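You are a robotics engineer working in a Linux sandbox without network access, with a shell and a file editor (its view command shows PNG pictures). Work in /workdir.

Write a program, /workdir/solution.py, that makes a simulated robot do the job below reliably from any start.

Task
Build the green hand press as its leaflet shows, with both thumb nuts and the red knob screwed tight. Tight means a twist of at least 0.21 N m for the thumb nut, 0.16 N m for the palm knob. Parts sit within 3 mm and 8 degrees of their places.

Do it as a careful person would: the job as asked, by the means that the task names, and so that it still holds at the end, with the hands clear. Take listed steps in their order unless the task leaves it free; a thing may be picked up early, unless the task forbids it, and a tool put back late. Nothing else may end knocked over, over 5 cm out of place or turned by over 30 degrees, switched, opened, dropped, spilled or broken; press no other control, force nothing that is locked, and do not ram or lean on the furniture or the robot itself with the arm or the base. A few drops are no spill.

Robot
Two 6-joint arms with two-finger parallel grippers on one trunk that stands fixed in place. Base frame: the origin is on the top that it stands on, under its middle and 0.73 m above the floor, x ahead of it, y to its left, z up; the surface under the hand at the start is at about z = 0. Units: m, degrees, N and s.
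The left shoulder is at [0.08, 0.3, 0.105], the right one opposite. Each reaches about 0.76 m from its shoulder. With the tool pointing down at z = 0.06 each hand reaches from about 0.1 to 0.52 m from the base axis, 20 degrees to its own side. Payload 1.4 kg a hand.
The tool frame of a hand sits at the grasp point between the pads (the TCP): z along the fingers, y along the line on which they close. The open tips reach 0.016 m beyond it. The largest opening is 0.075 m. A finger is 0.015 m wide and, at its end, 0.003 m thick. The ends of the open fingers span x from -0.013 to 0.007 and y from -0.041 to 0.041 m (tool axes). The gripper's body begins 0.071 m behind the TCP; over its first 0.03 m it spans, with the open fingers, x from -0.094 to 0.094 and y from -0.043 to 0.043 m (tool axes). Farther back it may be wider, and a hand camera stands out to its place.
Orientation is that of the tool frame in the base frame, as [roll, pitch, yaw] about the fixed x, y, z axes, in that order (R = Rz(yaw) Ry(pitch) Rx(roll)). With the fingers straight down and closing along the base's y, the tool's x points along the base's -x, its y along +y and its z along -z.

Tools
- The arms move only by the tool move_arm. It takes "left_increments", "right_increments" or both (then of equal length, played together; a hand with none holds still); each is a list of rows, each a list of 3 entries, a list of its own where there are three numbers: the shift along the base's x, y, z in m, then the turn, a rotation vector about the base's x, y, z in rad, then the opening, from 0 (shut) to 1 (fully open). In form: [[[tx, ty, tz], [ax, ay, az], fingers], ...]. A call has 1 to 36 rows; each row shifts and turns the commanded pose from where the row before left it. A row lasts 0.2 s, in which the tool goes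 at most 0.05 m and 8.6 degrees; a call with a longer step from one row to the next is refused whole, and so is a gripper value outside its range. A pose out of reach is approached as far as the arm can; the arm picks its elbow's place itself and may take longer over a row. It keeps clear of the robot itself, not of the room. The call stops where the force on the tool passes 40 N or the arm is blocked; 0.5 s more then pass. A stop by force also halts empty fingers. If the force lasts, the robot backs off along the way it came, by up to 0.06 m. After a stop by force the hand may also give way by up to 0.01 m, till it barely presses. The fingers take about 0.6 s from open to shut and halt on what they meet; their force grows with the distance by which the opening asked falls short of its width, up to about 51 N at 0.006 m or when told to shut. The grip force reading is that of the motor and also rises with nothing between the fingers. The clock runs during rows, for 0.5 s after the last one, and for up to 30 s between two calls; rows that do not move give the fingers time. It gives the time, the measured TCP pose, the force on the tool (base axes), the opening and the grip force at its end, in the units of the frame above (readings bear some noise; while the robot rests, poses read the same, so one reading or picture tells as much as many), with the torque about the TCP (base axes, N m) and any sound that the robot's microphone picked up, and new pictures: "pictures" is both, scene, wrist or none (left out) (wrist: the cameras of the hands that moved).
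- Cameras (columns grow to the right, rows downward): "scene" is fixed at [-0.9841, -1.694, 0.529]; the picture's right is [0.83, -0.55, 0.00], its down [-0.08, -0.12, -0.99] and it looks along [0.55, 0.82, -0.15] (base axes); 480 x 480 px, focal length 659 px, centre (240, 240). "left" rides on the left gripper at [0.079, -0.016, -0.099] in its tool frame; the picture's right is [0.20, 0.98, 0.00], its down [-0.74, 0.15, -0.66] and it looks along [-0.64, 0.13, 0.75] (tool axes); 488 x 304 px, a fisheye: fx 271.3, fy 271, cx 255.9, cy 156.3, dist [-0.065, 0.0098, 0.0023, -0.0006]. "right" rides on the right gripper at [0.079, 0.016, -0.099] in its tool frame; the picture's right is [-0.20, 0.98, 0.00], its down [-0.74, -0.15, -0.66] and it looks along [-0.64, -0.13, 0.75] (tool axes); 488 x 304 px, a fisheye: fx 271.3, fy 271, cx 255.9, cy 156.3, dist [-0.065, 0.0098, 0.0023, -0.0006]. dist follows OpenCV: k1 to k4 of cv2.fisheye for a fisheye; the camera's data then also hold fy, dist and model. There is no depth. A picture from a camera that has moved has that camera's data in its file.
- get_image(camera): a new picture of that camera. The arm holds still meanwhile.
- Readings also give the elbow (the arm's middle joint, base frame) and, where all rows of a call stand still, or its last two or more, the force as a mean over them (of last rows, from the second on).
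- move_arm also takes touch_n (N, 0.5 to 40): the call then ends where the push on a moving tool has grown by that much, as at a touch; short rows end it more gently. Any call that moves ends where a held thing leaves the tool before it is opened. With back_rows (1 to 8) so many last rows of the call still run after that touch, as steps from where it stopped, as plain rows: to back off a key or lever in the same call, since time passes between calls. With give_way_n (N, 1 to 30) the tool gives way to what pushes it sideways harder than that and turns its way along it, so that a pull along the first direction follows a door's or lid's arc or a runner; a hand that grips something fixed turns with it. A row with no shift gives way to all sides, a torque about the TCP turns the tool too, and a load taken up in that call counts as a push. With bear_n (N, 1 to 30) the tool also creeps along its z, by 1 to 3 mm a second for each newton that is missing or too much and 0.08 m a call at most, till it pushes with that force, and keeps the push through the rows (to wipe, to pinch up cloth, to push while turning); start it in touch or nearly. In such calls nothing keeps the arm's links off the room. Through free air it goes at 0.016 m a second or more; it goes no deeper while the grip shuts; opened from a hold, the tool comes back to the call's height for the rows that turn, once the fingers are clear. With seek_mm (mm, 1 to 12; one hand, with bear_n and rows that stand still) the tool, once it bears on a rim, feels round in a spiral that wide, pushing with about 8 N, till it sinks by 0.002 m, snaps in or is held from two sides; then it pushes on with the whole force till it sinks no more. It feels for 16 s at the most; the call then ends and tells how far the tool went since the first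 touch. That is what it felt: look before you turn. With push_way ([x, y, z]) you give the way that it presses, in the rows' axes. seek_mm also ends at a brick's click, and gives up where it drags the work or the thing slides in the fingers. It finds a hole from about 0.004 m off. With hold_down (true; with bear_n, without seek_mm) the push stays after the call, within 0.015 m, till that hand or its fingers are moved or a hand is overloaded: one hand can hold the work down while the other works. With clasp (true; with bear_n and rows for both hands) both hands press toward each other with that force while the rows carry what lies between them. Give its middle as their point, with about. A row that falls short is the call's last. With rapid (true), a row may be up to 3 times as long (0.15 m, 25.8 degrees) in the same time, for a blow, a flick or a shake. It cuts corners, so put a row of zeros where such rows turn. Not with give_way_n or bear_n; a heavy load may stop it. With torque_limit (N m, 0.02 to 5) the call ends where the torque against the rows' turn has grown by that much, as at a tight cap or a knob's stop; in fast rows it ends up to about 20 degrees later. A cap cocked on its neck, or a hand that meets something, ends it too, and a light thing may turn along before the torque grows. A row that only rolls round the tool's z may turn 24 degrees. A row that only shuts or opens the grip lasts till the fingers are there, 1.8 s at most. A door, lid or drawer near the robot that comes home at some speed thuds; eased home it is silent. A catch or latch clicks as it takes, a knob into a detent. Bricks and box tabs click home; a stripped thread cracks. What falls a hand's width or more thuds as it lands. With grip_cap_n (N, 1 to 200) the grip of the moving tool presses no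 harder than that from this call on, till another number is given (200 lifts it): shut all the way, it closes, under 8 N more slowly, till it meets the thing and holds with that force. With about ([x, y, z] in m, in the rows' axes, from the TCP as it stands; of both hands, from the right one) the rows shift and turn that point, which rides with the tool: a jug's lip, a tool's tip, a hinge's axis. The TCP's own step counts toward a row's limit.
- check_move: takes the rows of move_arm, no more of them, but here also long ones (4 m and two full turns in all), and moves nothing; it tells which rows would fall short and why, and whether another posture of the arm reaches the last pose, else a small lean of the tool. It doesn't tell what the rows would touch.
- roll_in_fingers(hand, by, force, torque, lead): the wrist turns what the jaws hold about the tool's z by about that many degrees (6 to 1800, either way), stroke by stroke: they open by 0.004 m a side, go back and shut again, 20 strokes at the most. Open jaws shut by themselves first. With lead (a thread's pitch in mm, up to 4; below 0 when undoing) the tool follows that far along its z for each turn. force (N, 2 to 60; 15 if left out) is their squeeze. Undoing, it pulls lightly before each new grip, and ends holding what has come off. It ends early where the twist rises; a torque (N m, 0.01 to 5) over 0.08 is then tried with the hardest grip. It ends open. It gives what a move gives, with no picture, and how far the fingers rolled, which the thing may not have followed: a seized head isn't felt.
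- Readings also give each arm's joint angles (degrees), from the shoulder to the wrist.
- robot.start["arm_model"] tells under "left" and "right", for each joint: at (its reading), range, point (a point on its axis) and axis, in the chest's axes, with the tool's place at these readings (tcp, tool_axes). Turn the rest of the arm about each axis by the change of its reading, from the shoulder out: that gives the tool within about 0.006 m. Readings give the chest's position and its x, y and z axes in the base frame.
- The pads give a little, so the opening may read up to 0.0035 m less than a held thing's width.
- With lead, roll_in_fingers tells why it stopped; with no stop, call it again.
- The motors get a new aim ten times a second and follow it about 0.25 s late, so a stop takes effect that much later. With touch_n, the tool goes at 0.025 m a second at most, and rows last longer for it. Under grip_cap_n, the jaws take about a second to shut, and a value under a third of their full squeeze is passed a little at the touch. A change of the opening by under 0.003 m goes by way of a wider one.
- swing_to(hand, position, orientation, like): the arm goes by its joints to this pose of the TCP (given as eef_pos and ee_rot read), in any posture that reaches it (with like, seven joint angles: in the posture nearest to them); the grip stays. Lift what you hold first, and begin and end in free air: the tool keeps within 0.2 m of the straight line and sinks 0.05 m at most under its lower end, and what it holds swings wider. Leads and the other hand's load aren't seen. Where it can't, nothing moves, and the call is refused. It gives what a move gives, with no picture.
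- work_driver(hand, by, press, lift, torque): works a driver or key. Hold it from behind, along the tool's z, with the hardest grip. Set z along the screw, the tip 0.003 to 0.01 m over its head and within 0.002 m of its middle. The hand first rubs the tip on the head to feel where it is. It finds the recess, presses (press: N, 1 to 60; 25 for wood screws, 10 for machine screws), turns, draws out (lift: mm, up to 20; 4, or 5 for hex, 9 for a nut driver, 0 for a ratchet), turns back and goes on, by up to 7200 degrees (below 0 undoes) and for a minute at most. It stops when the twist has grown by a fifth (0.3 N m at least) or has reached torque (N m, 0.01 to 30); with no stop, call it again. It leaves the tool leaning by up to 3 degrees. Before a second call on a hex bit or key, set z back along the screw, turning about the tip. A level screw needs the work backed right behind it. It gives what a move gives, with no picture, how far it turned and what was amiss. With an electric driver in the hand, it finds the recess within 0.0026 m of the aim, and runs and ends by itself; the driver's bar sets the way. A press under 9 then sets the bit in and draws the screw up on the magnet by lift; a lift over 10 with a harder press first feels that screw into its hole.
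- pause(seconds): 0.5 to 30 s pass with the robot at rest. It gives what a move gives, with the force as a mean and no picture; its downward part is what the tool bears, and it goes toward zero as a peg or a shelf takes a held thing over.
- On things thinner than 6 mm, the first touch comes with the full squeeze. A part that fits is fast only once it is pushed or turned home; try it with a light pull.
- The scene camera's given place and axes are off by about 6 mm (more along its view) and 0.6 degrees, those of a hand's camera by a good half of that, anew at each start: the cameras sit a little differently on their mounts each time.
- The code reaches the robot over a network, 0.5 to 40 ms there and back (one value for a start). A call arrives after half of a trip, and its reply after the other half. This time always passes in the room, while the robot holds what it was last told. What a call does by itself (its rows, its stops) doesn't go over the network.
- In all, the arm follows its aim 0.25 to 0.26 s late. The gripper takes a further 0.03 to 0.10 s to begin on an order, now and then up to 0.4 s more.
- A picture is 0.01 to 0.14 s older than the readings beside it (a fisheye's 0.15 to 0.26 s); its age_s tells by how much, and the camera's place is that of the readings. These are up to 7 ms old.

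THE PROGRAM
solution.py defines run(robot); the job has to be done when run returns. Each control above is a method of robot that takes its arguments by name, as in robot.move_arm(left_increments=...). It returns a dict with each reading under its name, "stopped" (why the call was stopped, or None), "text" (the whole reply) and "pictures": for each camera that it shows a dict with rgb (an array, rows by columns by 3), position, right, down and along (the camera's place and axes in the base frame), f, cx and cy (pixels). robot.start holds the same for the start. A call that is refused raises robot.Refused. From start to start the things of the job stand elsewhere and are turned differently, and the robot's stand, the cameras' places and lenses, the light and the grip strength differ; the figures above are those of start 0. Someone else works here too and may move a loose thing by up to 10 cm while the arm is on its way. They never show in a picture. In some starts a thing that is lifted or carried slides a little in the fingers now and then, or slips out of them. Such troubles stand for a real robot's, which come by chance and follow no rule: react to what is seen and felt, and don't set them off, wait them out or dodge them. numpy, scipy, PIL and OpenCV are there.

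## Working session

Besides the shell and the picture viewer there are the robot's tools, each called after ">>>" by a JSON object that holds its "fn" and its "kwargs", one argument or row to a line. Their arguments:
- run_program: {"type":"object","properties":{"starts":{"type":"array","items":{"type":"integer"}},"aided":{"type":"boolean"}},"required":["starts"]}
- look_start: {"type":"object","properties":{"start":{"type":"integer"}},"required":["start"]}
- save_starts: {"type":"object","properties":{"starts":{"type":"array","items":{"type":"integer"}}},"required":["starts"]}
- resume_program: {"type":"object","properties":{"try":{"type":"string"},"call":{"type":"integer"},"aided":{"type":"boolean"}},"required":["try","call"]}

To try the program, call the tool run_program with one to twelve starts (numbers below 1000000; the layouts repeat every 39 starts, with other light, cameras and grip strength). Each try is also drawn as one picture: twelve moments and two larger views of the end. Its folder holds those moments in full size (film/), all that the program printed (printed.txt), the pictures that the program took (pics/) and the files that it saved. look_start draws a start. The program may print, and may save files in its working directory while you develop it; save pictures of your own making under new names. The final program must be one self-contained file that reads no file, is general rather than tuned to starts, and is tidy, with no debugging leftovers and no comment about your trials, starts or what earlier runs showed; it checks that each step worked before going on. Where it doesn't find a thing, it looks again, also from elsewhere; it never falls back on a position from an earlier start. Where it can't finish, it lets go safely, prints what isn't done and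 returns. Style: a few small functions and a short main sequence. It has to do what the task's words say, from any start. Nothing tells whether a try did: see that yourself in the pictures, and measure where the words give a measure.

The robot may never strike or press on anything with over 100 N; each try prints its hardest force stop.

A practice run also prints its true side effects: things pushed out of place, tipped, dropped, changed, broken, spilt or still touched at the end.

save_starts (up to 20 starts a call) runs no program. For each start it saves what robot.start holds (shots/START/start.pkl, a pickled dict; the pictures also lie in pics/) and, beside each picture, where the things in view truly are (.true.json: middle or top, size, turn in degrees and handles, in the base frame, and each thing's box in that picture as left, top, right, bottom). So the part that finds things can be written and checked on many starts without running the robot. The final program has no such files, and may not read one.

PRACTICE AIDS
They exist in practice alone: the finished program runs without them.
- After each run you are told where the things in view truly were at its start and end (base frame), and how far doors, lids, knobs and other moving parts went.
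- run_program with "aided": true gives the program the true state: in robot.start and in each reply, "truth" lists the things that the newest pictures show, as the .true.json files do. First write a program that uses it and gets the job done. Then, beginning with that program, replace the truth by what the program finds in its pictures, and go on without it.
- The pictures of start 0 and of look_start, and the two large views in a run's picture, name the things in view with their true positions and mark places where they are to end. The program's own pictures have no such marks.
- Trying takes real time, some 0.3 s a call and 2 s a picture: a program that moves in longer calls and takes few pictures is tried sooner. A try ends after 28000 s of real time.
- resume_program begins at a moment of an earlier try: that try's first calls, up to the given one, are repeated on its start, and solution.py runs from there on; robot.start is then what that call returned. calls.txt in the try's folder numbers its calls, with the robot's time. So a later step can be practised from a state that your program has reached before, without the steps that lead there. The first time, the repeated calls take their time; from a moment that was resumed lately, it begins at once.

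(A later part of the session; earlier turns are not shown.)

```bash
cd /workdir; wc -l src/*; cat src/10_geom.py src/20_kin.py src/30_view.py
```

```text
  132 src/10_geom.py
   90 src/20_kin.py
  181 src/30_view.py
  174 src/40_parts.py
   44 src/45_room.py
  159 src/50_arm.py
   76 src/60_plan.py
   94 src/70_look.py
  142 src/80_work.py
 1092 total
"""Builds the hand press with the left hand, guided by its camera.

Lengths are in mm and angles in rad; poses are 4 x 4 matrices.
"""
from contextlib import suppress
from copy import copy
from dataclasses import dataclass
from functools import cached_property
from itertools import product

import cv2
import numpy as np
from numpy.linalg import inv, norm
from scipy.ndimage import distance_transform_edt, map_coordinates
from scipy.optimize import least_squares
from scipy.spatial.transform import Rotation

DEG = np.pi / 180
DICE = np.random.default_rng(0)


class Trouble(Exception):
    """A step did not work."""


# ---------------------------------------------------------------- poses and solids

def frame(R=np.eye(3), p=(0, 0, 0)):
    M = np.zeros(np.broadcast_shapes(np.shape(R)[:-2], np.shape(p)[:-1]) + (4, 4))
    M[..., :3, :3], M[..., :3, 3], M[..., 3, 3] = R, p, 1
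    return M


def turn(w):
    return Rotation.from_rotvec(np.reshape(w, (-1, 3))).as_matrix().reshape(np.shape(w)[:-1] + (3, 3))


def turn_of(M):
    return Rotation.from_matrix(M[..., :3, :3].reshape(-1, 3, 3)).as_rotvec().reshape(M.shape[:-2] + (3,))


def twist(x):
    return frame(turn(x[..., 3:]), x[..., :3])


def untwist(M):
    return np.concatenate([M[..., :3, 3], turn_of(M)], -1)


def at(x=0, y=0, z=0, yaw=0):
    return frame(turn([0, 0, yaw]), (x, y, z))


def apply(M, points):
    return points @ np.swapaxes(M[..., :3, :3], -1, -2) + M[..., None, :3, 3]


def unit(v):
    return v / (norm(v, axis=-1, keepdims=True) + 1e-12)


def nearest_turn(pose, like, freely):
    """The pose, turned about its upright axis in a way that doesn't matter, as near as can be to another."""
    x, y, _ = pose[:3, :3].T @ like[:3, 0]
    return pose @ at(yaw=np.arctan2(y, x) if freely else np.pi * (x < 0))


def pointing(yaw, pitch=0, roll=0):
    """Tool axes: fingers down, camera looking along yaw, tips swung that way by pitch."""
    return Rotation.from_euler('ZYX', [yaw, -pitch, roll]).as_matrix() @ np.diag([-1., 1, -1])


class Solid:
    """A convex body lofted through rings of corners, lowest first; one ring alone is a rim."""

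    def __init__(self, rings, tint=(0, 0, 0)):
        V = np.array(rings, float)
        W = np.roll(V, -1, 1)
        up = np.broadcast_to([0, 0, 1.], V[:1].shape)
        side = unit(np.cross(W[1:] - V[:-1], V[1:] - W[:-1]))
        faces = np.concatenate([-up if len(V) > 1 else up, side, up])

        def join(*arrays):
            return np.concatenate([a.reshape(-1, 3) for a in arrays])
        self.tint, self.rim, self.corners = tint, len(V) == 1, join(V)
        self.starts, self.ends = join(V, V[:-1]), join(W, V[1:])
        self.beside = join(faces[:-1], np.roll(side, 1, 1)), join(faces[1:], side)
        self.sharp = ((self.beside[0] * self.beside[1]).sum(1) < 0.6) | self.rim
        self.normals = join(side, -up[:, 0], up[:, 0])
        self.offsets = (self.normals * join(V[:-1], V[0, 0], V[-1, 0])).sum(1)

    def hides(self, points, eye, margin):
        if self.rim:
            return np.zeros(len(points), bool)
        f = points @ self.normals.T - self.offsets - margin
        g = eye @ self.normals.T - self.offsets - margin
        with np.errstate(all='ignore'):
            t = f / (f - g)
        enters = np.where(f > 0, np.where(g > 0, 2, t), 0).max(1)
        leaves = np.where((g > 0) & (f <= 0), t, 1).min(1)
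        return enters < leaves


def rod(x, y, profile, tint=(0, 0, 0), sides=24):
    """profile: (height, radius) pairs."""
    a = np.arange(sides) * 2 * np.pi / sides
    return Solid([np.c_[x + r * np.cos(a), y + r * np.sin(a), z + 0 * a] for z, r in profile], tint)


def box(a, b, profile, tint=(0, 0, 0)):
    """Half sizes a and b; profile: (height, inset) pairs."""
    return Solid([[(i * (a - c), j * (b - c), z) for i, j in ((1, 1), (-1, 1), (-1, -1), (1, -1))]
                  for z, c in profile], tint)


def slab(x0, x1, y0, y1, z0, z1):
    return Solid([[(x1, y1, z), (x0, y1, z), (x0, y0, z), (x1, y0, z)] for z in (z0, z1)])


def distance(bodies, points, far=90):
    """How far each point is from the nearest of the (solids, pose) bodies, up to far."""
    flat = points.reshape(-1, 3)
    nearest = np.full(len(flat), float(far))
    for solids, pose in bodies:
        corners = apply(pose, np.concatenate([s.corners for s in solids]))
        near = ((flat > corners.min(0) - far) & (flat < corners.max(0) + far)).all(1)
        local = apply(inv(pose), flat[near])
        for s in solids:
            if not s.rim and near.any():
                nearest[near] = np.minimum(nearest[near], (s.normals @ local.T - s.offsets[:, None]).max(0))
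    return nearest.reshape(points.shape[:-1])


# ---------------------------------------------------------------- the arm's geometry

class Chain:
    """Kinematics of one arm; joint angles may come in batches."""

    def __init__(self, start, side):
        model = start['arm_model'][side]
        live = [i for i, axis in enumerate(model['axis']) if any(axis)]
        chest = frame(np.transpose(start['chest axes']), np.multiply(start['chest position'], 1000))
        self.points = apply(chest, np.array(model['point'])[live] * 1000)
        axes = unit(np.array(model['axis'])[live])
        sense = np.sign(axes.sum(1))                    # the two arms count some joints in opposite ways
        self.axes = axes * sense[:, None] @ chest[:3, :3].T
        self.live, self.scale = live, sense * DEG
        self.home = self.posture(model['at'])
        self.low, self.high = np.sort([self.posture(ends) for ends in np.transpose(model['range'])], axis=0)
        self.home_tool = chest @ frame(np.transpose(model['tool_axes']), np.multiply(model['tcp'], 1000))

    def posture(self, degrees):
        return (np.array(degrees)[self.live] - [0, 0, 0, 0, 90, 0]) * self.scale

    def corrected(self, offsets, shift):
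        """The chain of an arm whose joints are off by offsets, and whose tool at home is off by shift."""
        true = copy(self)
        true.home = self.home - offsets
        shift = shift + (self.home_tool - true.tool(self.home))[:3, 3]
        true.points, true.home_tool = self.points + shift, at(*shift) @ self.home_tool
        return true

    def links(self, q):
        """Joint points, joint axes and the tool's pose."""
        M, points, axes = np.eye(4), [], []
        for k, (p, a) in enumerate(zip(self.points, self.axes)):
            R = turn(a * (q[..., k, None] - self.home[k]))
            M = M @ frame(R, p - R @ p)
            points.append(M[..., :3, :3] @ p + M[..., :3, 3])
            axes.append(M[..., :3, :3] @ a)
        return np.stack(points, -2), np.stack(axes, -2), M @ self.home_tool

    def tool(self, q):
        return self.links(q)[2]

    def guess(self, goal):
        """A posture from which solve converges."""
        x, y = np.moveaxis(goal[..., :2, 3] - self.points[0, :2], -1, 0)
        q = np.broadcast_to(self.home, x.shape + (6,)).copy()
        q[..., 0] = np.arctan2(y, x)
        heading = np.arctan2(-goal[..., 0, 1], goal[..., 1, 1])
        q[..., 5] = (heading - q[..., 0] + np.pi) % (2 * np.pi) - np.pi
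        return q

    def solve(self, goal, q, low, high, tip=np.zeros(3)):
        """Joint angles for a tool pose, and the angle and length by which they miss it.

        At a joint's limit the tool leans, and the tip (in tool axes) keeps its place.
        """
        for _ in range(12):
            q = np.clip(q, low, high)
            points, axes, tool = self.links(q)
            here = tool[..., :3, :3] @ tip + tool[..., :3, 3]
            miss = np.concatenate([goal[..., :3, :3] @ tip + goal[..., :3, 3] - here,
                                   20 * turn_of(goal @ inv(tool))], -1)
            J = np.concatenate([np.cross(axes, here[..., None, :] - points), 20 * axes], -1)
            step = np.linalg.solve(J @ np.swapaxes(J, -1, -2) + 0.1 * np.eye(6), J @ miss[..., None])[..., 0]
            J = J * ~(((q >= high) & (step > 0)) | ((q <= low) & (step < 0)))[..., None]
            step = np.linalg.solve(J @ np.swapaxes(J, -1, -2) + 0.1 * np.eye(6), J @ miss[..., None])[..., 0]
            q = q + step / np.maximum(1, abs(step).max(-1, keepdims=True) / 0.4)
        return np.clip(q, low, high), norm(miss[..., 3:], axis=-1) / 20, norm(miss[..., :3], axis=-1)


def hand_balls(gap, side):
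    """Balls (x, y, z, radius) that cover the hand, in tool axes."""
    finger = [(14.3, 1.7, (5.5, 0.5, -5)), (5, 3, (4, -4, -12)), (-6, 4, (3, -5, -13, -21)), (-18, 5.5, (2, -9, -20, -31)),
              (-32, 8.5, (-1, -14, -27, -40)), (-53, 12, (-4, -24, -44, -64, -80))]
    balls = [(x, s * (gap / 2 + r), z, r) for z, r, xs in finger for x in xs for s in (1, -1)]
    balls += [(x, y, -76, 16) for x in (-6, -30, -54, -78) for y in (-30, -10, 10, 30)]
    balls += [(-44, 0, z, 31) for z in (-110, -145, -180)]
    y = -16 if side == 'left' else 16
    balls += [(-15 + 100 * t, y * t, -115 + 10 * t, 8) for t in (.15, .3, .45, .6, .75)] + [(85, y, -105, 18)]
    return np.array(balls, float)


def arm_balls(points, axes):
    """Centres and radii of balls that cover the upper arm, the forearm and the wrist."""
    t = np.linspace(0, 1, 6)[:, None]
    shoulder, elbow, wrist, cross = (points[..., k, None, :] for k in (1, 2, 3, 4))
    centres = [shoulder + t * (elbow - shoulder), elbow + t[1:] * (wrist - elbow), cross + 18 * axes[..., 4, None, :]]
    return np.concatenate(centres, -2), np.array([48, 46, 36, 36, 48, 54, 44, 36, 36, 36, 44, 44.])


# ---------------------------------------------------------------- pictures and model fitting

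FINGER = [(-42, -55, 2.4, 18.8), (-11.5, -29.5, 0.6, 7.2), (16, -5.4, -0.3, 2.3)]   # z, back edge, inner and outer face


def fingers(gap, sections=FINGER):
    def ring(side, z, back, inner, outer):
        y0, y1 = sorted((side * (gap / 2 + inner), side * (gap / 2 + outer)))
        return [(7.3, y1, z), (back, y1, z), (back, y0, z), (7.3, y0, z)]
    return [Solid([ring(side, *c) for c in sections], (-.4, -.4, -.4)) for side in (1, -1)]


def palm(gap):
    return fingers(gap, [(-66, -75, 2.8, 25), FINGER[0]]) + [slab(-94, 9, -50, 50, -90, -57)]


class Lens:
    def __init__(self, picture):
        self.focal, self.centre = np.array([picture['f'], picture['fy']]), np.array([picture['cx'], picture['cy']])
        self.bend, self.size = np.array(picture['dist'], float), np.array(picture['rgb'].shape[1::-1])

    def project(self, points):
        r = np.hypot(points[..., 0], points[..., 1])
        t = np.minimum(np.arctan2(r, points[..., 2]), 1.5)
        scale = t * np.polyval(np.r_[self.bend[::-1], 1], t * t) / np.maximum(r, 1e-9)
        return self.centre + self.focal * scale[..., None] * points[..., :2]

    def shows(self, pixels, border=4):
        return ((pixels > border) & (pixels < self.size - 1 - border)).all(-1)


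def camera_pose(picture):
    axes = Rotation.from_matrix(np.transpose([picture['right'], picture['down'], picture['along']]))
    return frame(axes.as_matrix(), np.multiply(picture['position'], 1000))


class View:
    """One picture of a hand camera, with the joint readings that go with it."""

    def __init__(self, arm, picture):
        self.arm, self.lens, self.rgb, self.gap = arm, Lens(picture), picture['rgb'], arm.gap
        self.image = cv2.GaussianBlur(self.rgb.astype(np.float32), (0, 0), 0.6)
        self.q = arm.posture_for(camera_pose(picture) @ inv(arm.given_mount))
        self.fitted = [part.body for part in arm.room.built[1:]]

    @property
    def tool(self):
        return self.arm.chain.tool(self.q)

    @property
    def pose(self):
        return self.tool @ self.arm.mount

    @property
    def hand(self):
        return fingers(self.gap, FINGER[::2]) + palm(self.gap), self.tool

    def pixels(self, points):
        return self.lens.project(apply(inv(self.pose), points))

    def mask(self, bodies):
        """The pixels that the bodies cover."""
        mask = np.zeros(self.rgb.shape[:2], np.uint8)
        for solids, pose in bodies:
            for s in solids:
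                along = np.linspace(s.starts, s.ends, 5).reshape(-1, 3)
                cv2.fillConvexPoly(mask, cv2.convexHull(np.int32(self.pixels(apply(pose, along)))), 1)
        return mask

    @cached_property
    def colours(self):
        """A mask for each colour, told by how its hue differs from the table's; and one of usable pixels."""
        logs = np.log(cv2.GaussianBlur(self.image, (0, 0), 0.7) + 4)
        red, warm = np.moveaxis(-np.diff(logs) - self.arm.table_hue, -1, 0)
        yellow = warm - 1.35 * red
        usable = cv2.dilate(self.mask([self.hand] + self.fitted) | (self.image.max(2) < 3), np.ones((9, 9), np.uint8)) == 0
        wood = np.float32((yellow > -0.14) & (yellow < 0.07) & (abs(warm) < 0.15) & usable)
        light = logs[..., 1] - (cv2.blur(logs[..., 1] * wood, (61, 61)) + 1e-3 * np.median(logs[..., 1])) / (
            cv2.blur(wood, (61, 61)) + 1e-3)
        grey = (abs(yellow) < 0.15) & (warm > -0.45) & (warm < -0.15)
        coils = cv2.morphologyEx(np.uint8((warm < -0.38) & (yellow < 0.2)), cv2.MORPH_CLOSE, np.ones((5, 5), np.uint8)) > 0
        return dict(usable=usable, table=(wood > 0) & ~coils & (light > -0.6) & (light < 0.4), blue=coils,
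                    yellow=(abs(red) < 0.26) & (yellow > np.where(light > 0.5, 0.12, 0.35)),
                    green=(red < -0.3) & (yellow > 0.3), red=(red > 0.35) & (warm < 0.12),
                    steel=grey & (light > -0.1), black=grey & (light < -0.1))


def visible_edges(lens, solids, M, covers):
    """Points on the edges that a camera sees of solids at M (camera axes), about one to three pixels."""
    eye, found = inv(M)[:3, 3], []
    for s in solids:
        facing = [((eye - s.starts) * n).sum(1) > 0 for n in s.beside]
        rim = facing[0] != facing[1]
        k = np.nonzero(rim | (facing[0] & s.sharp))[0]
        length = norm(lens.project(apply(M, s.starts[k])) - lens.project(apply(M, s.ends[k])), axis=1) / 3
        count = np.maximum(length, 1).astype(int)
        k, n = np.repeat(k, count), np.repeat(count, count)
        share = (np.arange(len(k)) - np.repeat(np.cumsum(count) - count, count) + 0.5) / n
        way = s.ends[k] - s.starts[k]
        found.append((s.starts[k] + way * share[:, None], unit(way), s.beside[0][k] + s.beside[1][k],
                      rim[k, None] * np.array(s.tint), np.minimum(np.repeat(length, count) / n, 1)))
    edges = [np.concatenate(column) for column in zip(*found)]
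    seen = lens.shows(lens.project(apply(M, edges[0])))
    for others, N, margin in [(solids, M, -0.15)] + covers:
        points, eye = apply(inv(N) @ M, edges[0]), inv(N)[:3, 3]
        for s in others:
            seen &= ~s.hides(points, eye, margin)
    return [column[seen] for column in edges]


def match_edges(view, edges, M, reach):
    """Finds each edge point in the picture, within reach pixels: its pixel, its normal and a weight."""
    points, ways, outward, tints, weights = edges
    here, ahead, outside = (view.lens.project(apply(M, points + d)) for d in (0, 0.1 * ways, 0.1 * outward))
    along = unit(ahead - here)
    across = np.c_[-along[:, 1], along[:, 0]]
    across *= np.where(((outside - here) * across).sum(1) < 0, -1, 1)[:, None]
    steps = np.arange(-reach - 1.5, reach + 1.51, 0.5)
    lines = here[:, None] + across[:, None] * steps[:, None]
    profile = sum(cv2.remap(view.image, np.float32(lines + a * along[:, None]), None, cv2.INTER_CUBIC,
                            borderMode=cv2.BORDER_REPLICATE) for a in (-1, 0, 1)) / 3
    slope, steps = norm(profile[:, 2:] - profile[:, :-2], axis=2), steps[2:-2]
    before, middle, after = slope[:, :-2], slope[:, 1:-1], slope[:, 2:]
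    hue = (np.log(np.maximum(profile, 0) + 8) * tints[:, None]).sum(2)
    leaves_hue = np.clip((hue[:, :-4] - hue[:, 4:]) / 0.1, 0.15, 1)
    score = ((middle >= before) & (middle >= after)) * leaves_hue * np.sqrt(middle) * np.exp(-0.85 * (steps / reach) ** 2)
    best = np.arange(len(points)), score.argmax(1)
    before, middle, after = before[best], middle[best], after[best]
    shift = steps[best[1]] + 0.25 * (before - after) / np.minimum(before - 2 * middle + after, -1e-6)
    return here + across * shift[:, None], across, (score[best] > 0) * np.clip((middle - 2) / 10, 0, 1) * weights


@dataclass
class Fit:
    view: View
    M: np.ndarray           # the body in camera axes
    firmness: np.ndarray    # how firmly the edges fix each of the six ways it can move
    quality: float          # the share of its visible edges that lie on edges of the picture
    size: float             # how many edge points were visible

    @property
    def pose(self):
        return self.view.pose @ self.M


def fit(view, solids, pose, spread, covers=(), tries=3):
    """Lays the solids' edges on the picture, starting from a pose known to within spread (own axes)."""
    camera = inv(view.pose)
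    covers = [(others, camera @ N, 1.5) for others, N in covers]
    expected, prior, rng = camera @ pose, np.diag(1 / np.square(spread)), np.random.default_rng(0)

    def settle(M, reaches):
        for reach in reaches:
            edges = visible_edges(view.lens, solids, M, covers)
            if len(edges[0]) < 10:
                return Fit(view, expected, np.zeros((6, 6)), 0, 0)
            points, (targets, across, weights) = edges[0], match_edges(view, edges, M, reach)
            for _ in range(4):
                here = view.lens.project(apply(M, points))
                miss = ((here - targets) * across).sum(1)
                g = ((view.lens.project(apply(M, points + 0.01 * np.eye(3)[:, None])) - here) * across).sum(2).T / 0.01
                J, w = np.c_[g, np.cross(points, g)], weights / (1 + (5 * miss / reach) ** 2) ** 1.5
                H = J.T @ (J * w[:, None])
                M = M @ twist(-np.linalg.solve(H + prior, J.T @ (w * miss) + prior @ untwist(inv(expected) @ M)))
        return Fit(view, M, H, (weights * (abs(miss) < 0.7)).sum() / edges[4].sum(), edges[4].sum())

    best = settle(expected, (8, 6, 4, 3, 2, 2))
    for k in range(tries):
        jolt = rng.normal(size=6) * np.minimum(spread, [2, 2, 2, .015, .015, .015])
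        other = settle(best.M @ twist(jolt), (5, 3, 2, 2)) if k else settle(expected, (3, 2, 2, 2))
        best = max(best, other, key=lambda f: f.quality)
    return best



def fit_fingers(view):
    def attempt(pose, tries=0):
        return fit(view, fingers(view.gap), pose, [4, 4, 4, .01, .01, .01], [(palm(view.gap), pose)], tries)
    starts = [view.tool @ at(*shift) for shift in product((-3.5, 3.5), repeat=3)]
    return attempt(max(map(attempt, starts), key=lambda f: f.quality).pose, tries=4)
```

```bash
cd /workdir; cat src/40_parts.py src/45_room.py src/50_arm.py
```

```text
# ---------------------------------------------------------------- the kit

TINTS = dict(green=(-1, 1, 0), yellow=(0, 1, -1), blue=(-1, 0, 1), red=(1, -1, 0), black=(-1, 0, .5), steel=(0, 0, 0))


@dataclass(eq=False)
class Kind:
    """A sort of part. Its origin is the middle of its underside, and its length runs along x."""
    name: str
    colour: str
    level: float        # the height at which its outline shows from above
    width: float        # across the fingers
    pinch: float        # the height at which the fingertips hold it
    solids: list
    round: bool = False

    def __post_init__(self):
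        self.solids[0].tint = TINTS[self.colour]
        self.points = np.concatenate([np.linspace(s.starts, s.ends, 1 if len(s.corners) > 16 else 9).reshape(-1, 3)[::3]
                                      for s in self.solids if not s.rim])
        self.hover = self.points[:, 2].max() - self.pinch + 38      # how far over its grip the hand stops to look


def rims(z, *holes):
    return [rod(x, 0, [(z, r)]) for x, r in holes]


BASE = Kind('base', 'green', 17, 0, 0,
            [box(79.6, 39.5, [(0, 1.7), (1.7, 0), (16.7, 0), (18.4, 1.7)])]
            + [rod(x, y, [(18.4, 5.3), (20.85, 5.3)], (1, -1, 0), 6) for x in (-68, 68) for y in (-30.1, 30.1)]
            + [rod(x, 0, [(18.4, 3), (23, 3), (29, 1.8)]) for x in (-25, 25)]
            + [rod(x, 0, [(18.4, 7), (94.6, 7), (96, 5.6)]) for x in (-55, 55)]
            + [rod(x, 0, [(96, 3.85), (119.6, 3.85), (121, 2.45)]) for x in (-55, 55)])
DIE = Kind('die', 'yellow', 14, 36, 10.5, [box(33.7, 17.7, [(0.2, 0), (15.8, 0)])] + rims(16, (-25, 3.4), (25, 3.4)))
SPRING = Kind('spring', 'blue', 25, 19, 35, [rod(0, 0, [(0.8, 9.15), (49.2, 9.15)])] + rims(49.2, (0, 7.5)), True)
RAM = Kind('ram', 'steel', 24, 12, 34,
           [box(69.75, 15.75, [(10.2, 0), (23.8, 0)]), box(24, 14, [(0, 0), (10, 0)]), rod(0, 0, [(24, 6), (76.5, 6), (77.5, 5)]),
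            rod(0, 0, [(77.5, 3.87), (88, 3.87), (89, 2.9)])] + rims(24, (-55, 7.35), (55, 7.35)))
COLLAR = Kind('collar', 'yellow', 10, 24, 8, [rod(0, 0, [(0.2, 11.8), (11.8, 11.8)])] + rims(12, (0, 7.6)), True)
BRIDGE = Kind('bridge', 'green', 11, 28, 8, [box(69.75, 13.75, [(0.2, 0), (11.8, 0)])] + rims(12, (-55, 4.5), (0, 6.75), (55, 4.5)))
NUT = Kind('thumb nut', 'black', 10, 28, 8.5, [rod(0, 0, [(3, 13.45), (13.8, 13.45)])] + rims(14, (0, 4.3)), True)
KNOB = Kind('knob', 'red', 20, 39, 9,
            [rod(0, 0, [(12, 19.25), (24, 19.25), (27, 16), (29, 8)]), rod(0, 0, [(0, 12), (12, 12)])], True)


@dataclass(eq=False)
class Step:
    kind: Kind
    x: float            # its place along the base
    z: float            # the height of its underside when it is home
    gates: tuple        # the heights of its underside at which it can catch on a pin's end or shoulder
    twist: float = 0    # N m, for a part that is screwed on


LEAFLET = [Step(DIE, 0, 18.4, (29,)),
           Step(SPRING, -55, 18.4, (121, 96)), Step(SPRING, 55, 18.4, (121, 96)),
           Step(RAM, 0, 58, (111, 86)),
           Step(COLLAR, -55, 82, (121, 96)), Step(COLLAR, 55, 82, (121, 96)),
           Step(BRIDGE, 0, 96, (147, 135.5, 121)),
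           Step(NUT, -55, 108, (121,), 0.21), Step(NUT, 55, 108, (121,), 0.21),
           Step(KNOB, 0, 136, (147,), 0.16)]


@dataclass(eq=False)
class Part:
    kind: Kind
    pose: np.ndarray

    @property
    def body(self):
        return self.kind.solids, self.pose


# ---------------------------------------------------------------- finding things on the table

TABLE = np.array([(-20, -320), (740, 900)])     # the corners of the region that is searched
CELL = 2.5


def grid(corners, z, cell=CELL):
    x, y = np.meshgrid(*(np.arange(a, b, cell) for a, b in np.transpose(corners)), indexing='ij')
    return np.stack([x, y, z + 0 * x], -1)


def from_above(views, points, *colours):
    """For each colour, the share of the views that show it at each point; and how well the point is seen."""
    counts = 0
    for view in views:
        masks, pixels = view.colours, np.float32(view.pixels(points))
        layers = np.float32(np.stack([masks[c] & masks['usable'] for c in ('usable',) + colours], -1))
        sharpness = (300 / norm(points - view.pose[:3, 3], axis=-1, keepdims=True)) ** 3
        counts = counts + cv2.remap(layers, pixels, None, cv2.INTER_LINEAR) * sharpness
    return *np.moveaxis(counts[..., 1:] / (counts[..., :1] + 1e-6), -1, 0), counts[..., 0]


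def stencils(kind, pose, eye):
    """The cells that the part's body covers as seen from the eye, and a band round them."""
    def cells(solid):
        rays = apply(pose, solid.corners) - eye
        return (eye + rays * (kind.level - eye[2]) / rays[:, 2:])[:, 1::-1] / CELL

    def draw(solid, value):
        cv2.fillConvexPoly(body, cv2.convexHull(np.int32((cells(solid) + size) * 16)), value, shift=4)
    size = int(abs(cells(kind.solids[0])).max()) + 6
    body = np.zeros((2 * size + 1, 2 * size + 1), np.uint8)
    draw(kind.solids[0], 1)
    away = cv2.distanceTransform(1 - body, cv2.DIST_L2, 5) * CELL
    core, band = cv2.distanceTransform(body, cv2.DIST_L2, 5) > 1, (away > 3) & (away < 11)
    for solid in kind.solids:
        if solid.rim and kind is not SPRING:
            draw(solid, 0)
    core = core & (body > 0)
    return np.float32(core / core.sum()), np.float32(band / band.sum())


def candidates(kind, views, corners=TABLE, least=0.5):
    """Places where something of the kind's colour and outline lies on bare table: (score, pose), best first."""
    points = grid(corners, kind.level)
    own, bare, seen = from_above(views, points, kind.colour, 'table')
    evidence = np.float32([2 * own - 1, bare - own]) * (seen > 0.02)
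    eye = views[0].pose[:3, 3] - [*np.mean(corners, 0), 0] if len(views) == 1 else np.array([0, 0, 1e6])

    def score(yaw):
        inside, outside = (cv2.filter2D(e, -1, stencil, borderType=cv2.BORDER_CONSTANT).clip(0)
                           for e, stencil in zip(evidence, stencils(kind, at(yaw=yaw), eye)))
        return np.sqrt(inside * outside)
    yaws = [0] if kind.round else np.arange(0, 180, 5) * DEG
    scores = np.array([score(yaw) for yaw in yaws])
    best, found = scores.max(0), []
    while best.max() > least:
        i, j = np.unravel_index(best.argmax(), best.shape)
        found.append((best[i, j], at(*points[i, j, :2], 0, yaws[scores[:, i, j].argmax()])))
        best[distance([(kind.solids[:1], found[-1][1])], points) < 15] = 0
    return found


def table_hue(view):
    """The logarithms of red over green and green over blue, for the table that fills the top of the view."""
    hues = -np.diff(np.log(view.image[:120] + 4)).reshape(-1, 2)
    return np.median(hues[(hues > 0.12).all(1)], axis=0)


# ---------------------------------------------------------------- calibration

def calibrate(arm, finger_fits, base_fits, first, doubt):
    """Sets the arm's joint offsets and its camera's mount so that the fits agree.

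    Returns the base's pose, which was first taken to be as given, to within doubt.
    """
    def scales(fits, jitter):
        spreads = [inv(f.firmness + 1e-3 * np.eye(6)) + np.diag(np.square(jitter)) for f in fits]
        return inv(np.linalg.cholesky(spreads)), inv([f.M for f in fits])

    hand_scales, hands = scales(finger_fits, [.2, .2, .2, .003, .003, .003])
    base_scales, bases = scales(base_fits, [.8, .8, .8, .004, .004, .004])
    postures = np.array([f.view.q for f in base_fits])
    spread = np.r_[np.array([.7, 1, 1, 3, 3, 3]) * DEG, [3] * 3, [3.5] * 3, [0.5 * DEG] * 3, doubt, doubt, doubt / 200]

    def unpack(x):
        offsets, shift, mount, (dx, dy, yaw) = np.split(x * spread, [6, 9, 15])
        base = at(*first[:2, 3] + [dx, dy], 0, np.arctan2(first[1, 0], first[0, 0]) + yaw)
        return arm.as_read.corrected(offsets, shift), arm.given_mount @ twist(mount), base

    def misses(x):
        chain, mount, base = unpack(x)
        return np.r_[x, (hand_scales @ untwist(hands @ inv(mount))[..., None]).ravel(),
                     (base_scales @ untwist(bases @ inv(chain.tool(postures) @ mount) @ base)[..., None]).ravel()]

    x = least_squares(misses, 0 * spread, loss='soft_l1').x
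    arm.chain, arm.mount, base = unpack(least_squares(misses, x, loss='cauchy', f_scale=2).x)
    return base


# ---------------------------------------------------------------- the space round the robot

class Room:
    """The parts that have been found, and what else stands on the table."""
    CELL = 5
    STAND = [rod(0, 0, [(0, 42), (700, 42)], sides=12)] + [rod(60, y, [(0, 45), (100, 45)], sides=12) for y in (-300, 300)]

    def __init__(self):
        self.arms, self.built, self.loose = [], [], []
        self.floor = 120    # the hands stay over this height till the parts are known
        self.cells = grid(TABLE, 0, self.CELL)
        x, y = self.cells[..., 0], self.cells[..., 1]
        self.bare = np.zeros(x.shape, bool)
        self.keep_off((x < 440) & (y > -100) & (y < 400))

    def keep_off(self, free):
        """Takes whatever is not free table for an obstacle: the side wall, leaning leaflets, or things that stand about."""
        x, y = self.cells[..., 0], self.cells[..., 1]
        self.wall = np.quantile(np.where(free, y, 0).max(1)[(x[:, 0] > 100) & (x[:, 0] < 420)], 0.7)
        self.free = free = free | (x < 150) | (y > self.wall - 15)
        depth = x - np.maximum.accumulate(np.where(free, x, 0), axis=0)
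        table_behind = np.logical_or.accumulate(free[::-1], axis=0)[::-1]
        heights = np.where(free, -1, np.where(table_behind, 70, np.minimum(20 + 1.4 * depth, 280)))
        self.field = np.float32(distance_transform_edt(np.arange(0, 380, self.CELL) > heights[..., None]) * self.CELL)

    def chart(self, views):
        for view in views:
            table = cv2.morphologyEx(np.uint8(view.colours['table']), cv2.MORPH_OPEN, np.ones((5, 5), np.uint8))
            self.bare |= (cv2.remap(table, np.float32(view.pixels(self.cells)), None, cv2.INTER_NEAREST) > 0) & (
                norm(self.cells - view.pose[:3, 3], axis=-1) < 600)
        for part in self.built[:1] + self.loose:
            self.bare |= distance([part.body], self.cells + [0, 0, part.kind.level]) < 14
        specks = np.ones((3, 3), np.uint8)
        self.keep_off(cv2.morphologyEx(np.uint8(self.bare), cv2.MORPH_CLOSE, specks) > 0)

    def distance(self, points, arm, without=None):
        """How far each point is from anything but the table, this arm and the given part."""
        bodies = [part.body for part in self.built + self.loose if part is not without]
        bodies += [(other.outline(), np.eye(4)) for other in self.arms if other is not arm] + [(self.STAND, np.eye(4))]
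        index = np.moveaxis(points - self.cells[0, 0], -1, 0) / self.CELL
        return np.min([distance(bodies, points), self.wall - points[..., 1],
                       map_coordinates(self.field, index, order=1, mode='nearest') - self.CELL], axis=0)



# ---------------------------------------------------------------- moving an arm

TUCKED = np.array([0, -30, 105, 70, 0, 0]) * DEG     # high over the table
SPARE_TRAVEL = np.array([3, 3, 6, 0.4, 5, 2]) * DEG  # kept from the joints' limits
SLACK = np.array([.13, .25, .25, .35, .45, .55]) * DEG   # how far friction lets each joint stand from its aim
SHAKE = SLACK * np.linspace(1.4, 0.35, 8)[:, None] * (2 * [(1, -1, 1, 1, 1, 1), (1, 1, -1, -1, 1, 1),
                                                           (-1, 1, -1, -1, -1, -1), (-1, -1, 1, 1, -1, -1)])
PINCH = np.array([-1, 0, 10.])                       # between the fingertips, in tool axes


def joint_line(a, b):
    return np.linspace(a, b, int(abs(b - a).max() / (1.5 * DEG)) + 2)


class Arm:
    """One arm. Postures are joint angles as read; poses are true ones, once the arm is calibrated."""

    def __init__(self, robot, side, room):
        self.robot, self.side, self.room = robot, side, room
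        self.chain = self.as_read = Chain(robot.start, side)
        self.limits = self.chain.low + SPARE_TRAVEL, self.chain.high - SPARE_TRAVEL
        self.aim = self.note(robot.start)      # where the tool, as read, would rest if nothing held it back
        self.mount = self.given_mount = inv(self.aim) @ camera_pose(robot.start['pictures'][side])
        self.opening, self.load = 75., None
        self.view = View(self, robot.start['pictures'][side])
        self.table_hue = table_hue(self.view)
        room.arms.append(self)

    @property
    def tool(self):
        return self.chain.tool(self.q)

    def posture_for(self, pose):
        return self.as_read.solve(pose, self.q, self.chain.low - 0.1, self.chain.high + 0.1)[0]

    def note(self, reply):
        """Takes in a reply; returns the tool's pose as read."""
        axes = Rotation.from_euler('xyz', reply[self.side + '_ee_rot'], degrees=True).as_matrix()
        pose = frame(axes, np.multiply(reply[self.side + '_eef_pos'], 1000))
        self.q = self.chain.posture(reply[self.side + '_joint angles'])
        self.q = self.posture_for(pose)         # the pose is read more finely than the joints
        self.gap, self.force = reply[self.side + '_finger_gap'] * 1000, np.array(reply[self.side + '_force'])
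        return pose

    def look(self):
        self.note(self.robot.pause(seconds=0.5))
        self.view = View(self, self.robot.get_image(camera=self.side)['pictures'][self.side])
        return self.view

    def solve(self, goal, q=None, tip=PINCH):
        q = self.chain.guess(goal) if q is None else np.broadcast_to(q, goal.shape[:-2] + (6,))
        return self.chain.solve(goal, q, *self.limits, tip)

    def outline(self):
        """Boxes round the hand and the limbs, for the other arm to keep clear of."""
        points, axes, tool = self.chain.links(self.q)
        hand = hand_balls(self.gap, self.side)
        limbs, radii = arm_balls(points, axes)
        groups = (apply(tool, hand[:, :3]), hand[:, 3:]), (limbs[:6], radii[:6, None]), (limbs[6:], radii[6:, None])
        return [slab(*np.c_[(c - r).min(0), (c + r).max(0)].ravel()) for c, r in groups]

    def clearance(self, q, gap=None, without=None, floor=None):
        """The least room round the arm in posture q. Without a floor, the load is left out and the fingers may touch down."""
        points, axes, tool = self.chain.links(q)
        hand = hand_balls(self.opening if gap is None else gap, self.side)
        if self.load and floor is not None:
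            load = apply(self.load.pose, self.load.kind.points)
            hand = np.r_[hand, np.c_[load, np.ones(len(load))]]
        centres, (limbs, radii) = apply(tool, hand[:, :3]), arm_balls(points, axes)
        balls = np.concatenate([centres, limbs[..., 2:, :]], -2)
        room = self.room.distance(balls, self, without) - np.r_[hand[:, 3], radii[2:]]
        own = norm(centres[..., None, :] - limbs[..., None, :8, :], axis=-1) - hand[:, 3:] - radii[:8]
        low = centres[..., 2] - hand[:, 3] - (-15 * (hand[:, 2] > -30) if floor is None else floor)
        return np.min([room.min(-1), own.min((-1, -2)), low.min(-1)], axis=0)

    def follow(self, path, stride=35, **options):
        """Moves along a path of postures; returns why it stopped early, or None."""
        poses = self.chain.tool(path)
        steps = np.maximum(norm(np.diff(poses[:, :3, 3], axis=0), axis=1),
                           340 * norm(turn_of(poses[1:] @ inv(poses[:-1])), axis=1))
        way = np.r_[0, np.cumsum(steps + 1e-6)]
        marks = np.r_[np.linspace(0, way[-1], int(way[-1] / stride) + 2)[1:], way[-1]]
        path = np.transpose([np.interp(marks, way, joint) for joint in path.T])
        for i in range(0, len(path), 36):
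            stop = self.send(self.as_read.tool(path[i:i + 36]), **options)
            if stop:
                return stop

    def send(self, aims, **options):
        rows = []
        for aim in aims:
            rows.append([((aim - self.aim)[:3, 3] / 1000).tolist(), turn_of(aim @ inv(self.aim)).tolist(), self.opening / 75])
            self.aim = aim
        reply = self.robot.move_arm(**{self.side + '_increments': rows}, pictures='none', **options)
        reached = self.note(reply)
        stop = reply['stopped'] or next((key for key in reply if 'out of reach' in key), None)
        if stop:
            self.aim = reached
        return stop

    def straight(self, goal, tip=PINCH, **options):
        """Moves the tool along a line."""
        here, t = self.tool, np.linspace(0, 1, 25)[:, None]
        axes = turn(t * turn_of(goal @ inv(here))) @ here[:3, :3]
        tips = (1 - t) * apply(here, tip[None]) + t * apply(goal, tip[None])
        return self.follow(self.solve(frame(axes, tips - axes @ tip), self.q, tip)[0], **options)

    def grip(self, opening, **options):
        self.opening = opening
        self.send([self.aim] * 2, **options)

    def tucked(self, q):
        return TUCKED + [q[0], 0, 0, 0, 0, q[5]]

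    def settle(self, goal, tip=PINCH, within=0.7):
        """Shakes the joints loose just over the goal and comes down on it, till their give is made up for."""
        path = self.solve(np.array([at(z=z) @ goal for z in [5] * 9 + [3, 1.5, 0, 0]]), self.q, tip)[0]
        wanted = apply(self.chain.tool(path[-1]), tip[None])
        path[:8] += SHAKE
        stop = norm((goal - self.tool)[:3, 3]) > 8 and self.straight(at(z=5) @ goal, tip)
        for _ in range(4):
            stop = stop or self.send(self.as_read.tool(path.clip(self.chain.low, self.chain.high)))
            off = (apply(self.tool, tip[None]) - wanted)[0] * [1, 1, 0.4]
            if stop or norm(off) < within:
                return stop
            self.aim = self.as_read.tool(self.q + (path[-1] - self.q) * (0.1 if norm(off) > 2 else 0.4))

    def route(self, goal, widening):
        """Postures that lead to the goal through free air. The room asked for widens away from tight ends."""
        ends = np.array([self.q, goal])
        tight = self.clearance(ends, floor=self.room.floor) - 1.5

        def free(a, b):
            path = joint_line(a, b)
            need = (tight + widening * abs(path[:, None] - ends).max(-1) / DEG).min(1).clip(max=18)
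            return (self.clearance(path, floor=self.room.floor) > need).all()

        def exits(q):
            ways = [q + u * (self.tucked(q) - q + DICE.normal(0, 15 * DEG, 6) * (k % 2))
                    for k, u in enumerate(np.linspace(0.05, 1, 24))]
            return [q] + [w for w in np.clip(ways, *self.limits) if free(q, w)]

        if free(*ends):
            return ends
        routes = [(self.q, a, b, goal) for a, b in product(exits(self.q), exits(goal))]
        routes.sort(key=lambda r: norm(np.diff(r, axis=0) * [1, 1, 1, .6, .5, .3], axis=1).sum())
        return next((r for r in routes[::max(1, len(routes) // 80)] if free(r[1], r[2])), None)

    def travel(self, goal):
        route = next((r for r in (self.route(goal, w) for w in (0.7, 0.2, 0)) if r is not None), None)
        if route is None:
            raise Trouble('there is no free way for the arm')
        for a, b in zip(route, route[1:]):
            stop = abs(b - a).max() > 1e-6 and self.follow(joint_line(a, b))
            if stop:
                raise Trouble(f'the arm was stopped on its way: {stop}')
```

```bash
cd /workdir; cat src/60_plan.py src/70_look.py src/80_work.py
```

```text
# ---------------------------------------------------------------- choosing how to hold things

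SPARE = 6       # how far each open finger stands from the part


def holds(kind):
    """Poses of the tool on a part, in the part's axes, and how much each is disliked."""
    yaws = np.arange(0, 180, 15) if kind is RAM else [0]
    shifts = {DIE: (-16, -8, 0, 8, 16), BRIDGE: (-20, 0, 20)}.get(kind, [0])
    poses, dislike = [], []
    for yaw, pitch, shift in product(yaws, np.arange(-30, 46, 5), shifts):
        axes = pointing(yaw * DEG, pitch * DEG)
        lowest = (([(7.3, 0, 16), (-5.4, 0, 16), (-29.5, 0, -11.5)] - PINCH) @ axes[2]).min()
        pinch = shift, 0, max(kind.pinch, 24 * (kind is RAM) + 1.8 - lowest)
        poses.append(frame(axes, pinch - axes @ PINCH))
        dislike.append(0.1 * abs(pitch) + 0.1 * max(-pitch, 0) + 0.15 * abs(shift))
    return np.array(poses), np.array(dislike)


def turned(pose, freely):
    """The poses that differ from this one by a turn about its upright axis that doesn't matter."""
    return np.array([pose @ at(yaw=yaw * DEG) for yaw in range(0, 360, 10 if freely else 180)])


def rate(arm, kind, poses, grips, rise, without=None):
    """The room to spare for each grip on a part at each pose and on the way up from there; and the postures up there."""
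    goals = poses @ grips[:, None]
    q, lean, miss = arm.solve(goals)
    within = (lean < 3 * DEG) & (miss < 1)
    spare = np.full(within.shape, -50.)
    spare[within] = 12 - 3 * lean[within] / DEG - 0.3 * (abs(q[within, 5]) / DEG - 95).clip(0)
    for height in np.linspace(0, rise, 4) if within.any() else ():
        q[within], lean, miss = arm.solve(at(z=height) @ goals[within], q[within])
        room = arm.clearance(q[within], kind.width + 2 * SPARE, without)
        spare[within] = np.min([spare[within], room, 12 - lean / DEG - 3 * miss], axis=0)
    return spare, q


def rise_of(step):
    """How far above its home a part is first held."""
    return max(step.gates[0], 111) + 12 - step.z


def seat_of(step, base):
    return base @ at(step.x, 0, step.z)


def rate_seat(arm, step, grips):
    seats = turned(seat_of(step, arm.room.built[0].pose) @ at(z=4), step.kind.round)
    return rate(arm, step.kind, seats, grips, rise_of(step) - 4)


def free_spot(arm, part):
    """The place within easy reach that is farthest from other things."""
    points = arm.room.cells[::3, ::3] + [0, 0, 12]
    reach = norm((points - arm.chain.points[0])[..., :2], axis=-1)
    room = arm.room.distance(points, arm, part) - 0.1 * abs(reach - 330) - 1e3 * (points[..., 0] < 170)
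    return at(*points[np.unravel_index(room.argmax(), room.shape)][:2])


def choose_grip(arm, part, step):
    """The best grip on the part: its merit, the grip, the posture above it, and whether it also serves for the step."""
    kind, (grips, dislike) = part.kind, holds(part.kind)
    poses = turned(part.pose, kind.round)
    here, postures = rate(arm, kind, poses, grips, kind.hover, part)
    there = rate_seat(arm, step, grips)[0].max(1)
    if step.twist:
        there[dislike > 0] = -50
    direct = np.minimum(here, there[:, None]).max() > min(there.max() - 1.5, 3)
    if not direct:
        there = rate(arm, kind, turned(free_spot(arm, part), True), grips, kind.hover, part)[0].max(1)
    merit = np.minimum(here, there[:, None]) + 0.1 * (here + there[:, None]) - 0.5 * dislike[:, None]
    i, j = np.unravel_index((merit - 0.5 * abs(postures[..., 5])).argmax(), merit.shape)
    return min(here[i, j], there[i]), inv(part.pose) @ poses[j] @ grips[i], postures[i, j], direct


# ---------------------------------------------------------------- looking round

def lookout(arm, points, need, swing=(-112, 112), near=260):
    """Takes a picture from where the camera sees most of the points; near is as close as is of use."""
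    low, high = np.array([(-80, -28, 45, 30, -60, swing[0]), (80, 55, 118, 84, 60, swing[1])]) * DEG
    q = DICE.uniform(low, high, (2500, 6)).clip(*arm.limits)
    q = q[abs(arm.chain.tool(q)[:, 2, 3] - 260) < 110]
    q = q[arm.clearance(q, floor=110) > 30]
    lens, cameras = arm.view.lens, arm.chain.tool(q) @ arm.mount
    pixels = lens.project(apply(inv(cameras), points))
    hand = cv2.dilate(arm.view.mask([(palm(arm.gap) + fingers(arm.gap, FINGER[::2]), arm.view.tool)]), np.ones((25, 25)))
    shown = lens.shows(pixels, 15) & (cv2.remap(hand, np.float32(pixels), None, cv2.INTER_NEAREST) == 0)
    rays = cameras[:, None, :3, 3] - points
    gain = (shown * (near / norm(rays, axis=-1).clip(near)) ** 2 * unit(rays)[..., 2] ** 2 * need).sum(1)
    for best in np.argsort(-gain)[:4]:
        with suppress(Trouble):
            arm.travel(q[best])
            return arm.look()
    raise Trouble('the camera could not be brought to look')


def scan(arm, views, count):
    """Adds pictures of those parts of the table that the views show least well."""
    room = arm.room
    edge = distance_transform_edt(~(room.free & (room.cells[..., 1] < room.wall))) * room.CELL
    points = room.cells[::6, ::6][edge[::6, ::6] < 70]
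    points = points[(points[:, 0] > 20) & (points[:, 1] > -240)]
    for _ in range(count):
        seen = from_above(views, points[None], 'table')[1][0] if views else 0
        views.append(lookout(arm, points, np.exp(-2.5 * seen) + np.zeros(len(points))))


def wake(arm):
    """Raises the hand and finds its fingers in the camera's picture."""
    here = arm.tool
    arm.straight(frame(pointing(0, 22 * DEG), here[:3, 3] + [-10, 0, 65]))
    fits = []
    for opening in (75, 55, 38):
        arm.grip(opening)
        fits.append(fit_fingers(arm.look()))
    arm.grip(0)
    arm.mount = inv(max(fits, key=lambda f: f.quality).M)
    return [f for f in fits if f.quality > 0.5] or fits


def fit_base(view):
    """The base as one picture shows it, if it shows it well."""
    known = [part.pose for part in view.arm.room.built[:1]]
    corners = known[0][:2, 3] + [[-150], [150]] if known else TABLE
    poses = [pose for _, pose in candidates(BASE, [view], corners, 0.45)[:1]] + known
    fits = [fit(view, BASE.solids, nearest_turn(pose, poses[-1], False), [15, 15, 15, .06, .06, .06], [view.hand], 5)
            for pose in poses]
    return sorted((f for f in fits if f.quality > 0.55 and f.size > 130), key=lambda f: f.quality)[-1:]


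def get_bearings(arm, views):
    """Finds the base, and calibrates the arm by looking at it from several sides."""
    room, finger_fits, base_fits = arm.room, wake(arm), []
    known = bool(room.built)
    while not room.built:
        if len(views) == 16:
            raise Trouble('the base was not found')
        scan(arm, views, 1)
        base_fits = fit_base(views[-1])
        room.built = [Part(BASE, f.pose) for f in base_fits]
    base = room.built[0]
    for swing in [(-112, -55), (-30, 30), (55, 112), (-75, -15), (15, 75), (-112, 112), (-112, 112)]:
        views.append(lookout(arm, apply(base.pose, BASE.points[::4]), 1, swing, 220))
        base_fits += fit_base(views[-1])
        if base_fits:
            pose = calibrate(arm, finger_fits, base_fits, base.pose, 0.1 if known else 100)
            base.pose = base.pose if known else pose
        if len(base_fits) == 6:
            break
    if len(base_fits) < 3:
        raise Trouble('the base could not be measured')


def find_parts(arm, views, steps):
    """Looks over the table till the parts for these steps are found, or all of it has been seen several times."""
    room = arm.room
    for count in (4, 2, 2, 2, 2, 2):
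        scan(arm, views, count)
        room.loose = []
        for kind in (RAM, BRIDGE, DIE, KNOB, COLLAR, NUT, SPRING):
            others = [part.body for part in room.built + room.loose]
            poses = [pose for _, pose in candidates(kind, views) if distance(others, pose[:3, 3] + [0, 0, 11]) > 5]
            room.loose += [Part(kind, pose) for pose in poses[:sum(step.kind is kind for step in steps)]]
        room.chart(views)
        if len(room.loose) == len(steps):
            break
    room.floor = 15


# ---------------------------------------------------------------- picking up and putting down

def locate(view, part, reach):
    """The pose of a loose part by one picture, if it lies within reach of where it was seen."""
    kind, room = part.kind, view.arm.room
    others = [other.body for other in room.built + room.loose if other is not part]
    size = reach + norm(kind.points[:, :2], axis=1).max() + 20
    poses = [pose for _, pose in candidates(kind, [view], part.pose[:2, 3] + [[-size], [size]], 0.45)
             if distance(others, pose[:3, 3] + [0, 0, 11]) > 5 and norm((pose - part.pose)[:2, 3]) < reach]
    for pose in sorted(poses, key=lambda p: norm((p - part.pose)[:2, 3])):
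        spread = [6, 6, 1.5, .008, .008, .001 if kind.round else .08]
        found = fit(view, kind.solids, nearest_turn(pose, part.pose, kind.round), spread, [view.hand] + others)
        if found.quality > 0.3:
            return found.pose


def pick(arm, part, grip, above):
    kind = part.kind
    arm.grip(kind.width + 2 * SPARE)
    arm.travel(above)
    for _ in range(3):
        pose = locate(arm.look(), part, 30)
        if pose is None:
            raise Trouble(f'the {kind.name} is not where it was seen')
        pose = nearest_turn(pose, arm.tool @ inv(grip), kind.round)
        part.pose, goal = pose, pose @ grip
        if norm((apply(arm.tool, PINCH[None]) - apply(goal, PINCH[None]))[0, :2]) < 8:
            break
        arm.straight(at(z=kind.hover) @ goal)
    arm.settle(at(z=kind.hover - 24) @ goal, within=1.5)
    stop = arm.straight(goal, stride=6) or arm.send([at(*0.8 * (goal - arm.tool)[:3, 3].clip(-4, 4)) @ arm.aim] * 2)
    if stop or (arm.tool - goal)[2, 3] > 4:
        arm.straight(at(z=kind.hover) @ goal)
        raise Trouble(f'the hand did not get down to the {kind.name}: {stop}')
    held = inv(arm.tool) @ part.pose
    arm.grip(0)
    if not kind.width - 5 < arm.gap < kind.width + 2:
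        arm.grip(kind.width + 2 * SPARE)
        arm.straight(at(z=kind.hover) @ goal)
        raise Trouble(f'the fingers did not close on the {kind.name}')
    held[1, 3] -= apply(held, np.array([[0, 0, kind.pinch]]))[0, 1]
    arm.load = Part(kind, held)
    arm.room.loose.remove(part)
    arm.straight(at(z=kind.hover) @ goal)


def let_go(arm, rise):
    """Opens the fingers and lifts them clear; returns the part as it was left."""
    part, arm.load = Part(arm.load.kind, arm.tool @ arm.load.pose), None
    arm.grip(part.kind.width + 2 * SPARE)
    arm.straight(at(z=rise) @ arm.tool)
    return part


def put_down(arm):
    """Sets what the hand holds on a free spot of the table."""
    kind, grips = arm.load.kind, inv(arm.load.pose)[None]
    spots = turned(free_spot(arm, None), True)
    spare, postures = rate(arm, kind, spots, grips, kind.hover)
    best = (spare[0] - 3 * abs(postures[0, :, 5])).argmax()
    arm.travel(postures[0, best])
    arm.straight(at(z=-4) @ spots[best] @ grips[0], touch_n=6)
    arm.room.loose.append(let_go(arm, kind.hover))


def fetch(arm, step):
    """Picks up a part for the step, in a grip that serves to fit it."""
    for _ in range(3):
        options = [(*choose_grip(arm, part, step), part) for part in arm.room.loose if part.kind is step.kind]
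        if not options:
            raise Trouble(f'no {step.kind.name} was found')
        merit, grip, above, direct, part = max(options, key=lambda o: o[0] + 20 * o[3])
        if merit < -3:
            raise Trouble(f'the {step.kind.name} is out of reach')
        pick(arm, part, grip, above)
        if direct:
            return
        put_down(arm)
    raise Trouble(f'no good grip on the {step.kind.name}')


# ---------------------------------------------------------------- fitting a part to the press

SEARCH = [(0, 0), (-1.8, 0), (1.8, 0), (0, 0), (0, 1.8), (0, -1.8), (-3.2, 0), (3.2, 0), (-1.5, 1.5), (1.5, -1.5)]


def sight(arm, step):
    """Measures the held part and the press in one picture; returns the part's home."""
    view, load, (base, *fitted) = arm.look(), arm.load, arm.room.built
    spread = [2, 0.5, 2, .01, .05, .001] if load.kind.round else [2, 2, 2, .03, .03, .03]
    held = fit(view, load.kind.solids, view.tool @ load.pose, spread, [view.hand] + [p.body for p in arm.room.built])
    covers = [view.hand, (load.kind.solids, held.pose)] + [p.body for p in fitted]
    press = fit(view, BASE.solids, base.pose, [4, 4, 3, .008, .008, .01], covers)
    load.pose = inv(view.tool) @ held.pose
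    if step.twist:
        load.pose[:3, :3] = pointing(0)
    return nearest_turn(seat_of(step, press.pose), view.tool @ load.pose, load.kind.round)


def line_up(arm, step, height, aside):
    """Brings the held part's underside to this height, over its home or a little aside of it; returns that place."""
    home = at(*aside) @ sight(arm, step)
    for _ in range(3):
        arm.settle(home @ at(z=height - step.z) @ inv(arm.load.pose), arm.load.pose[:3, 3])
        home = at(*aside) @ sight(arm, step)
        if norm((inv(home) @ arm.tool @ arm.load.pose)[:2, 3]) < 0.9:
            break
    return home


def lower(arm, step, home, height, **options):
    """Lowers the held part's underside to this height; returns by how much it falls short."""
    arm.straight(home @ at(z=height - step.z) @ inv(arm.load.pose), arm.load.pose[:3, 3], **options)
    return (inv(home) @ arm.tool @ arm.load.pose)[2, 3] + step.z - height


def bring_over(arm, step):
    spare, postures = rate_seat(arm, step, inv(arm.load.pose)[None])
    arm.travel(postures[0, (spare[0] - 2 * abs(postures[0, :, 5])).argmax()])


def pass_gate(arm, step, gate):
    """Lowers the held part past a place where it can catch; if it does, tries again a little aside."""
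    for ahead, across in SEARCH:
        aside = unit(arm.tool[:2, 0]) * ahead + unit(arm.tool[:2, 1]) * across
        home = line_up(arm, step, gate + 3, aside)
        if all(lower(arm, step, home, gate - depth, stride=2) < 2.5 for depth in (4, 8)):
            return home
        sight(arm, step)
        lower(arm, step, home, gate + 6)
    raise Trouble(f'the {step.kind.name} did not go on')


def slide_on(arm, step):
    bring_over(arm, step)
    for gate in step.gates:
        home = pass_gate(arm, step, gate)
    if step.kind is not DIE and lower(arm, step, home, step.z - 3, stride=4, touch_n=15) > 7:
        raise Trouble(f'the {step.kind.name} did not go home')
    sight(arm, step)
    let_go(arm, rise_of(step) + 10)
    arm.room.built.append(Part(step.kind, seat_of(step, arm.room.built[0].pose)))
```

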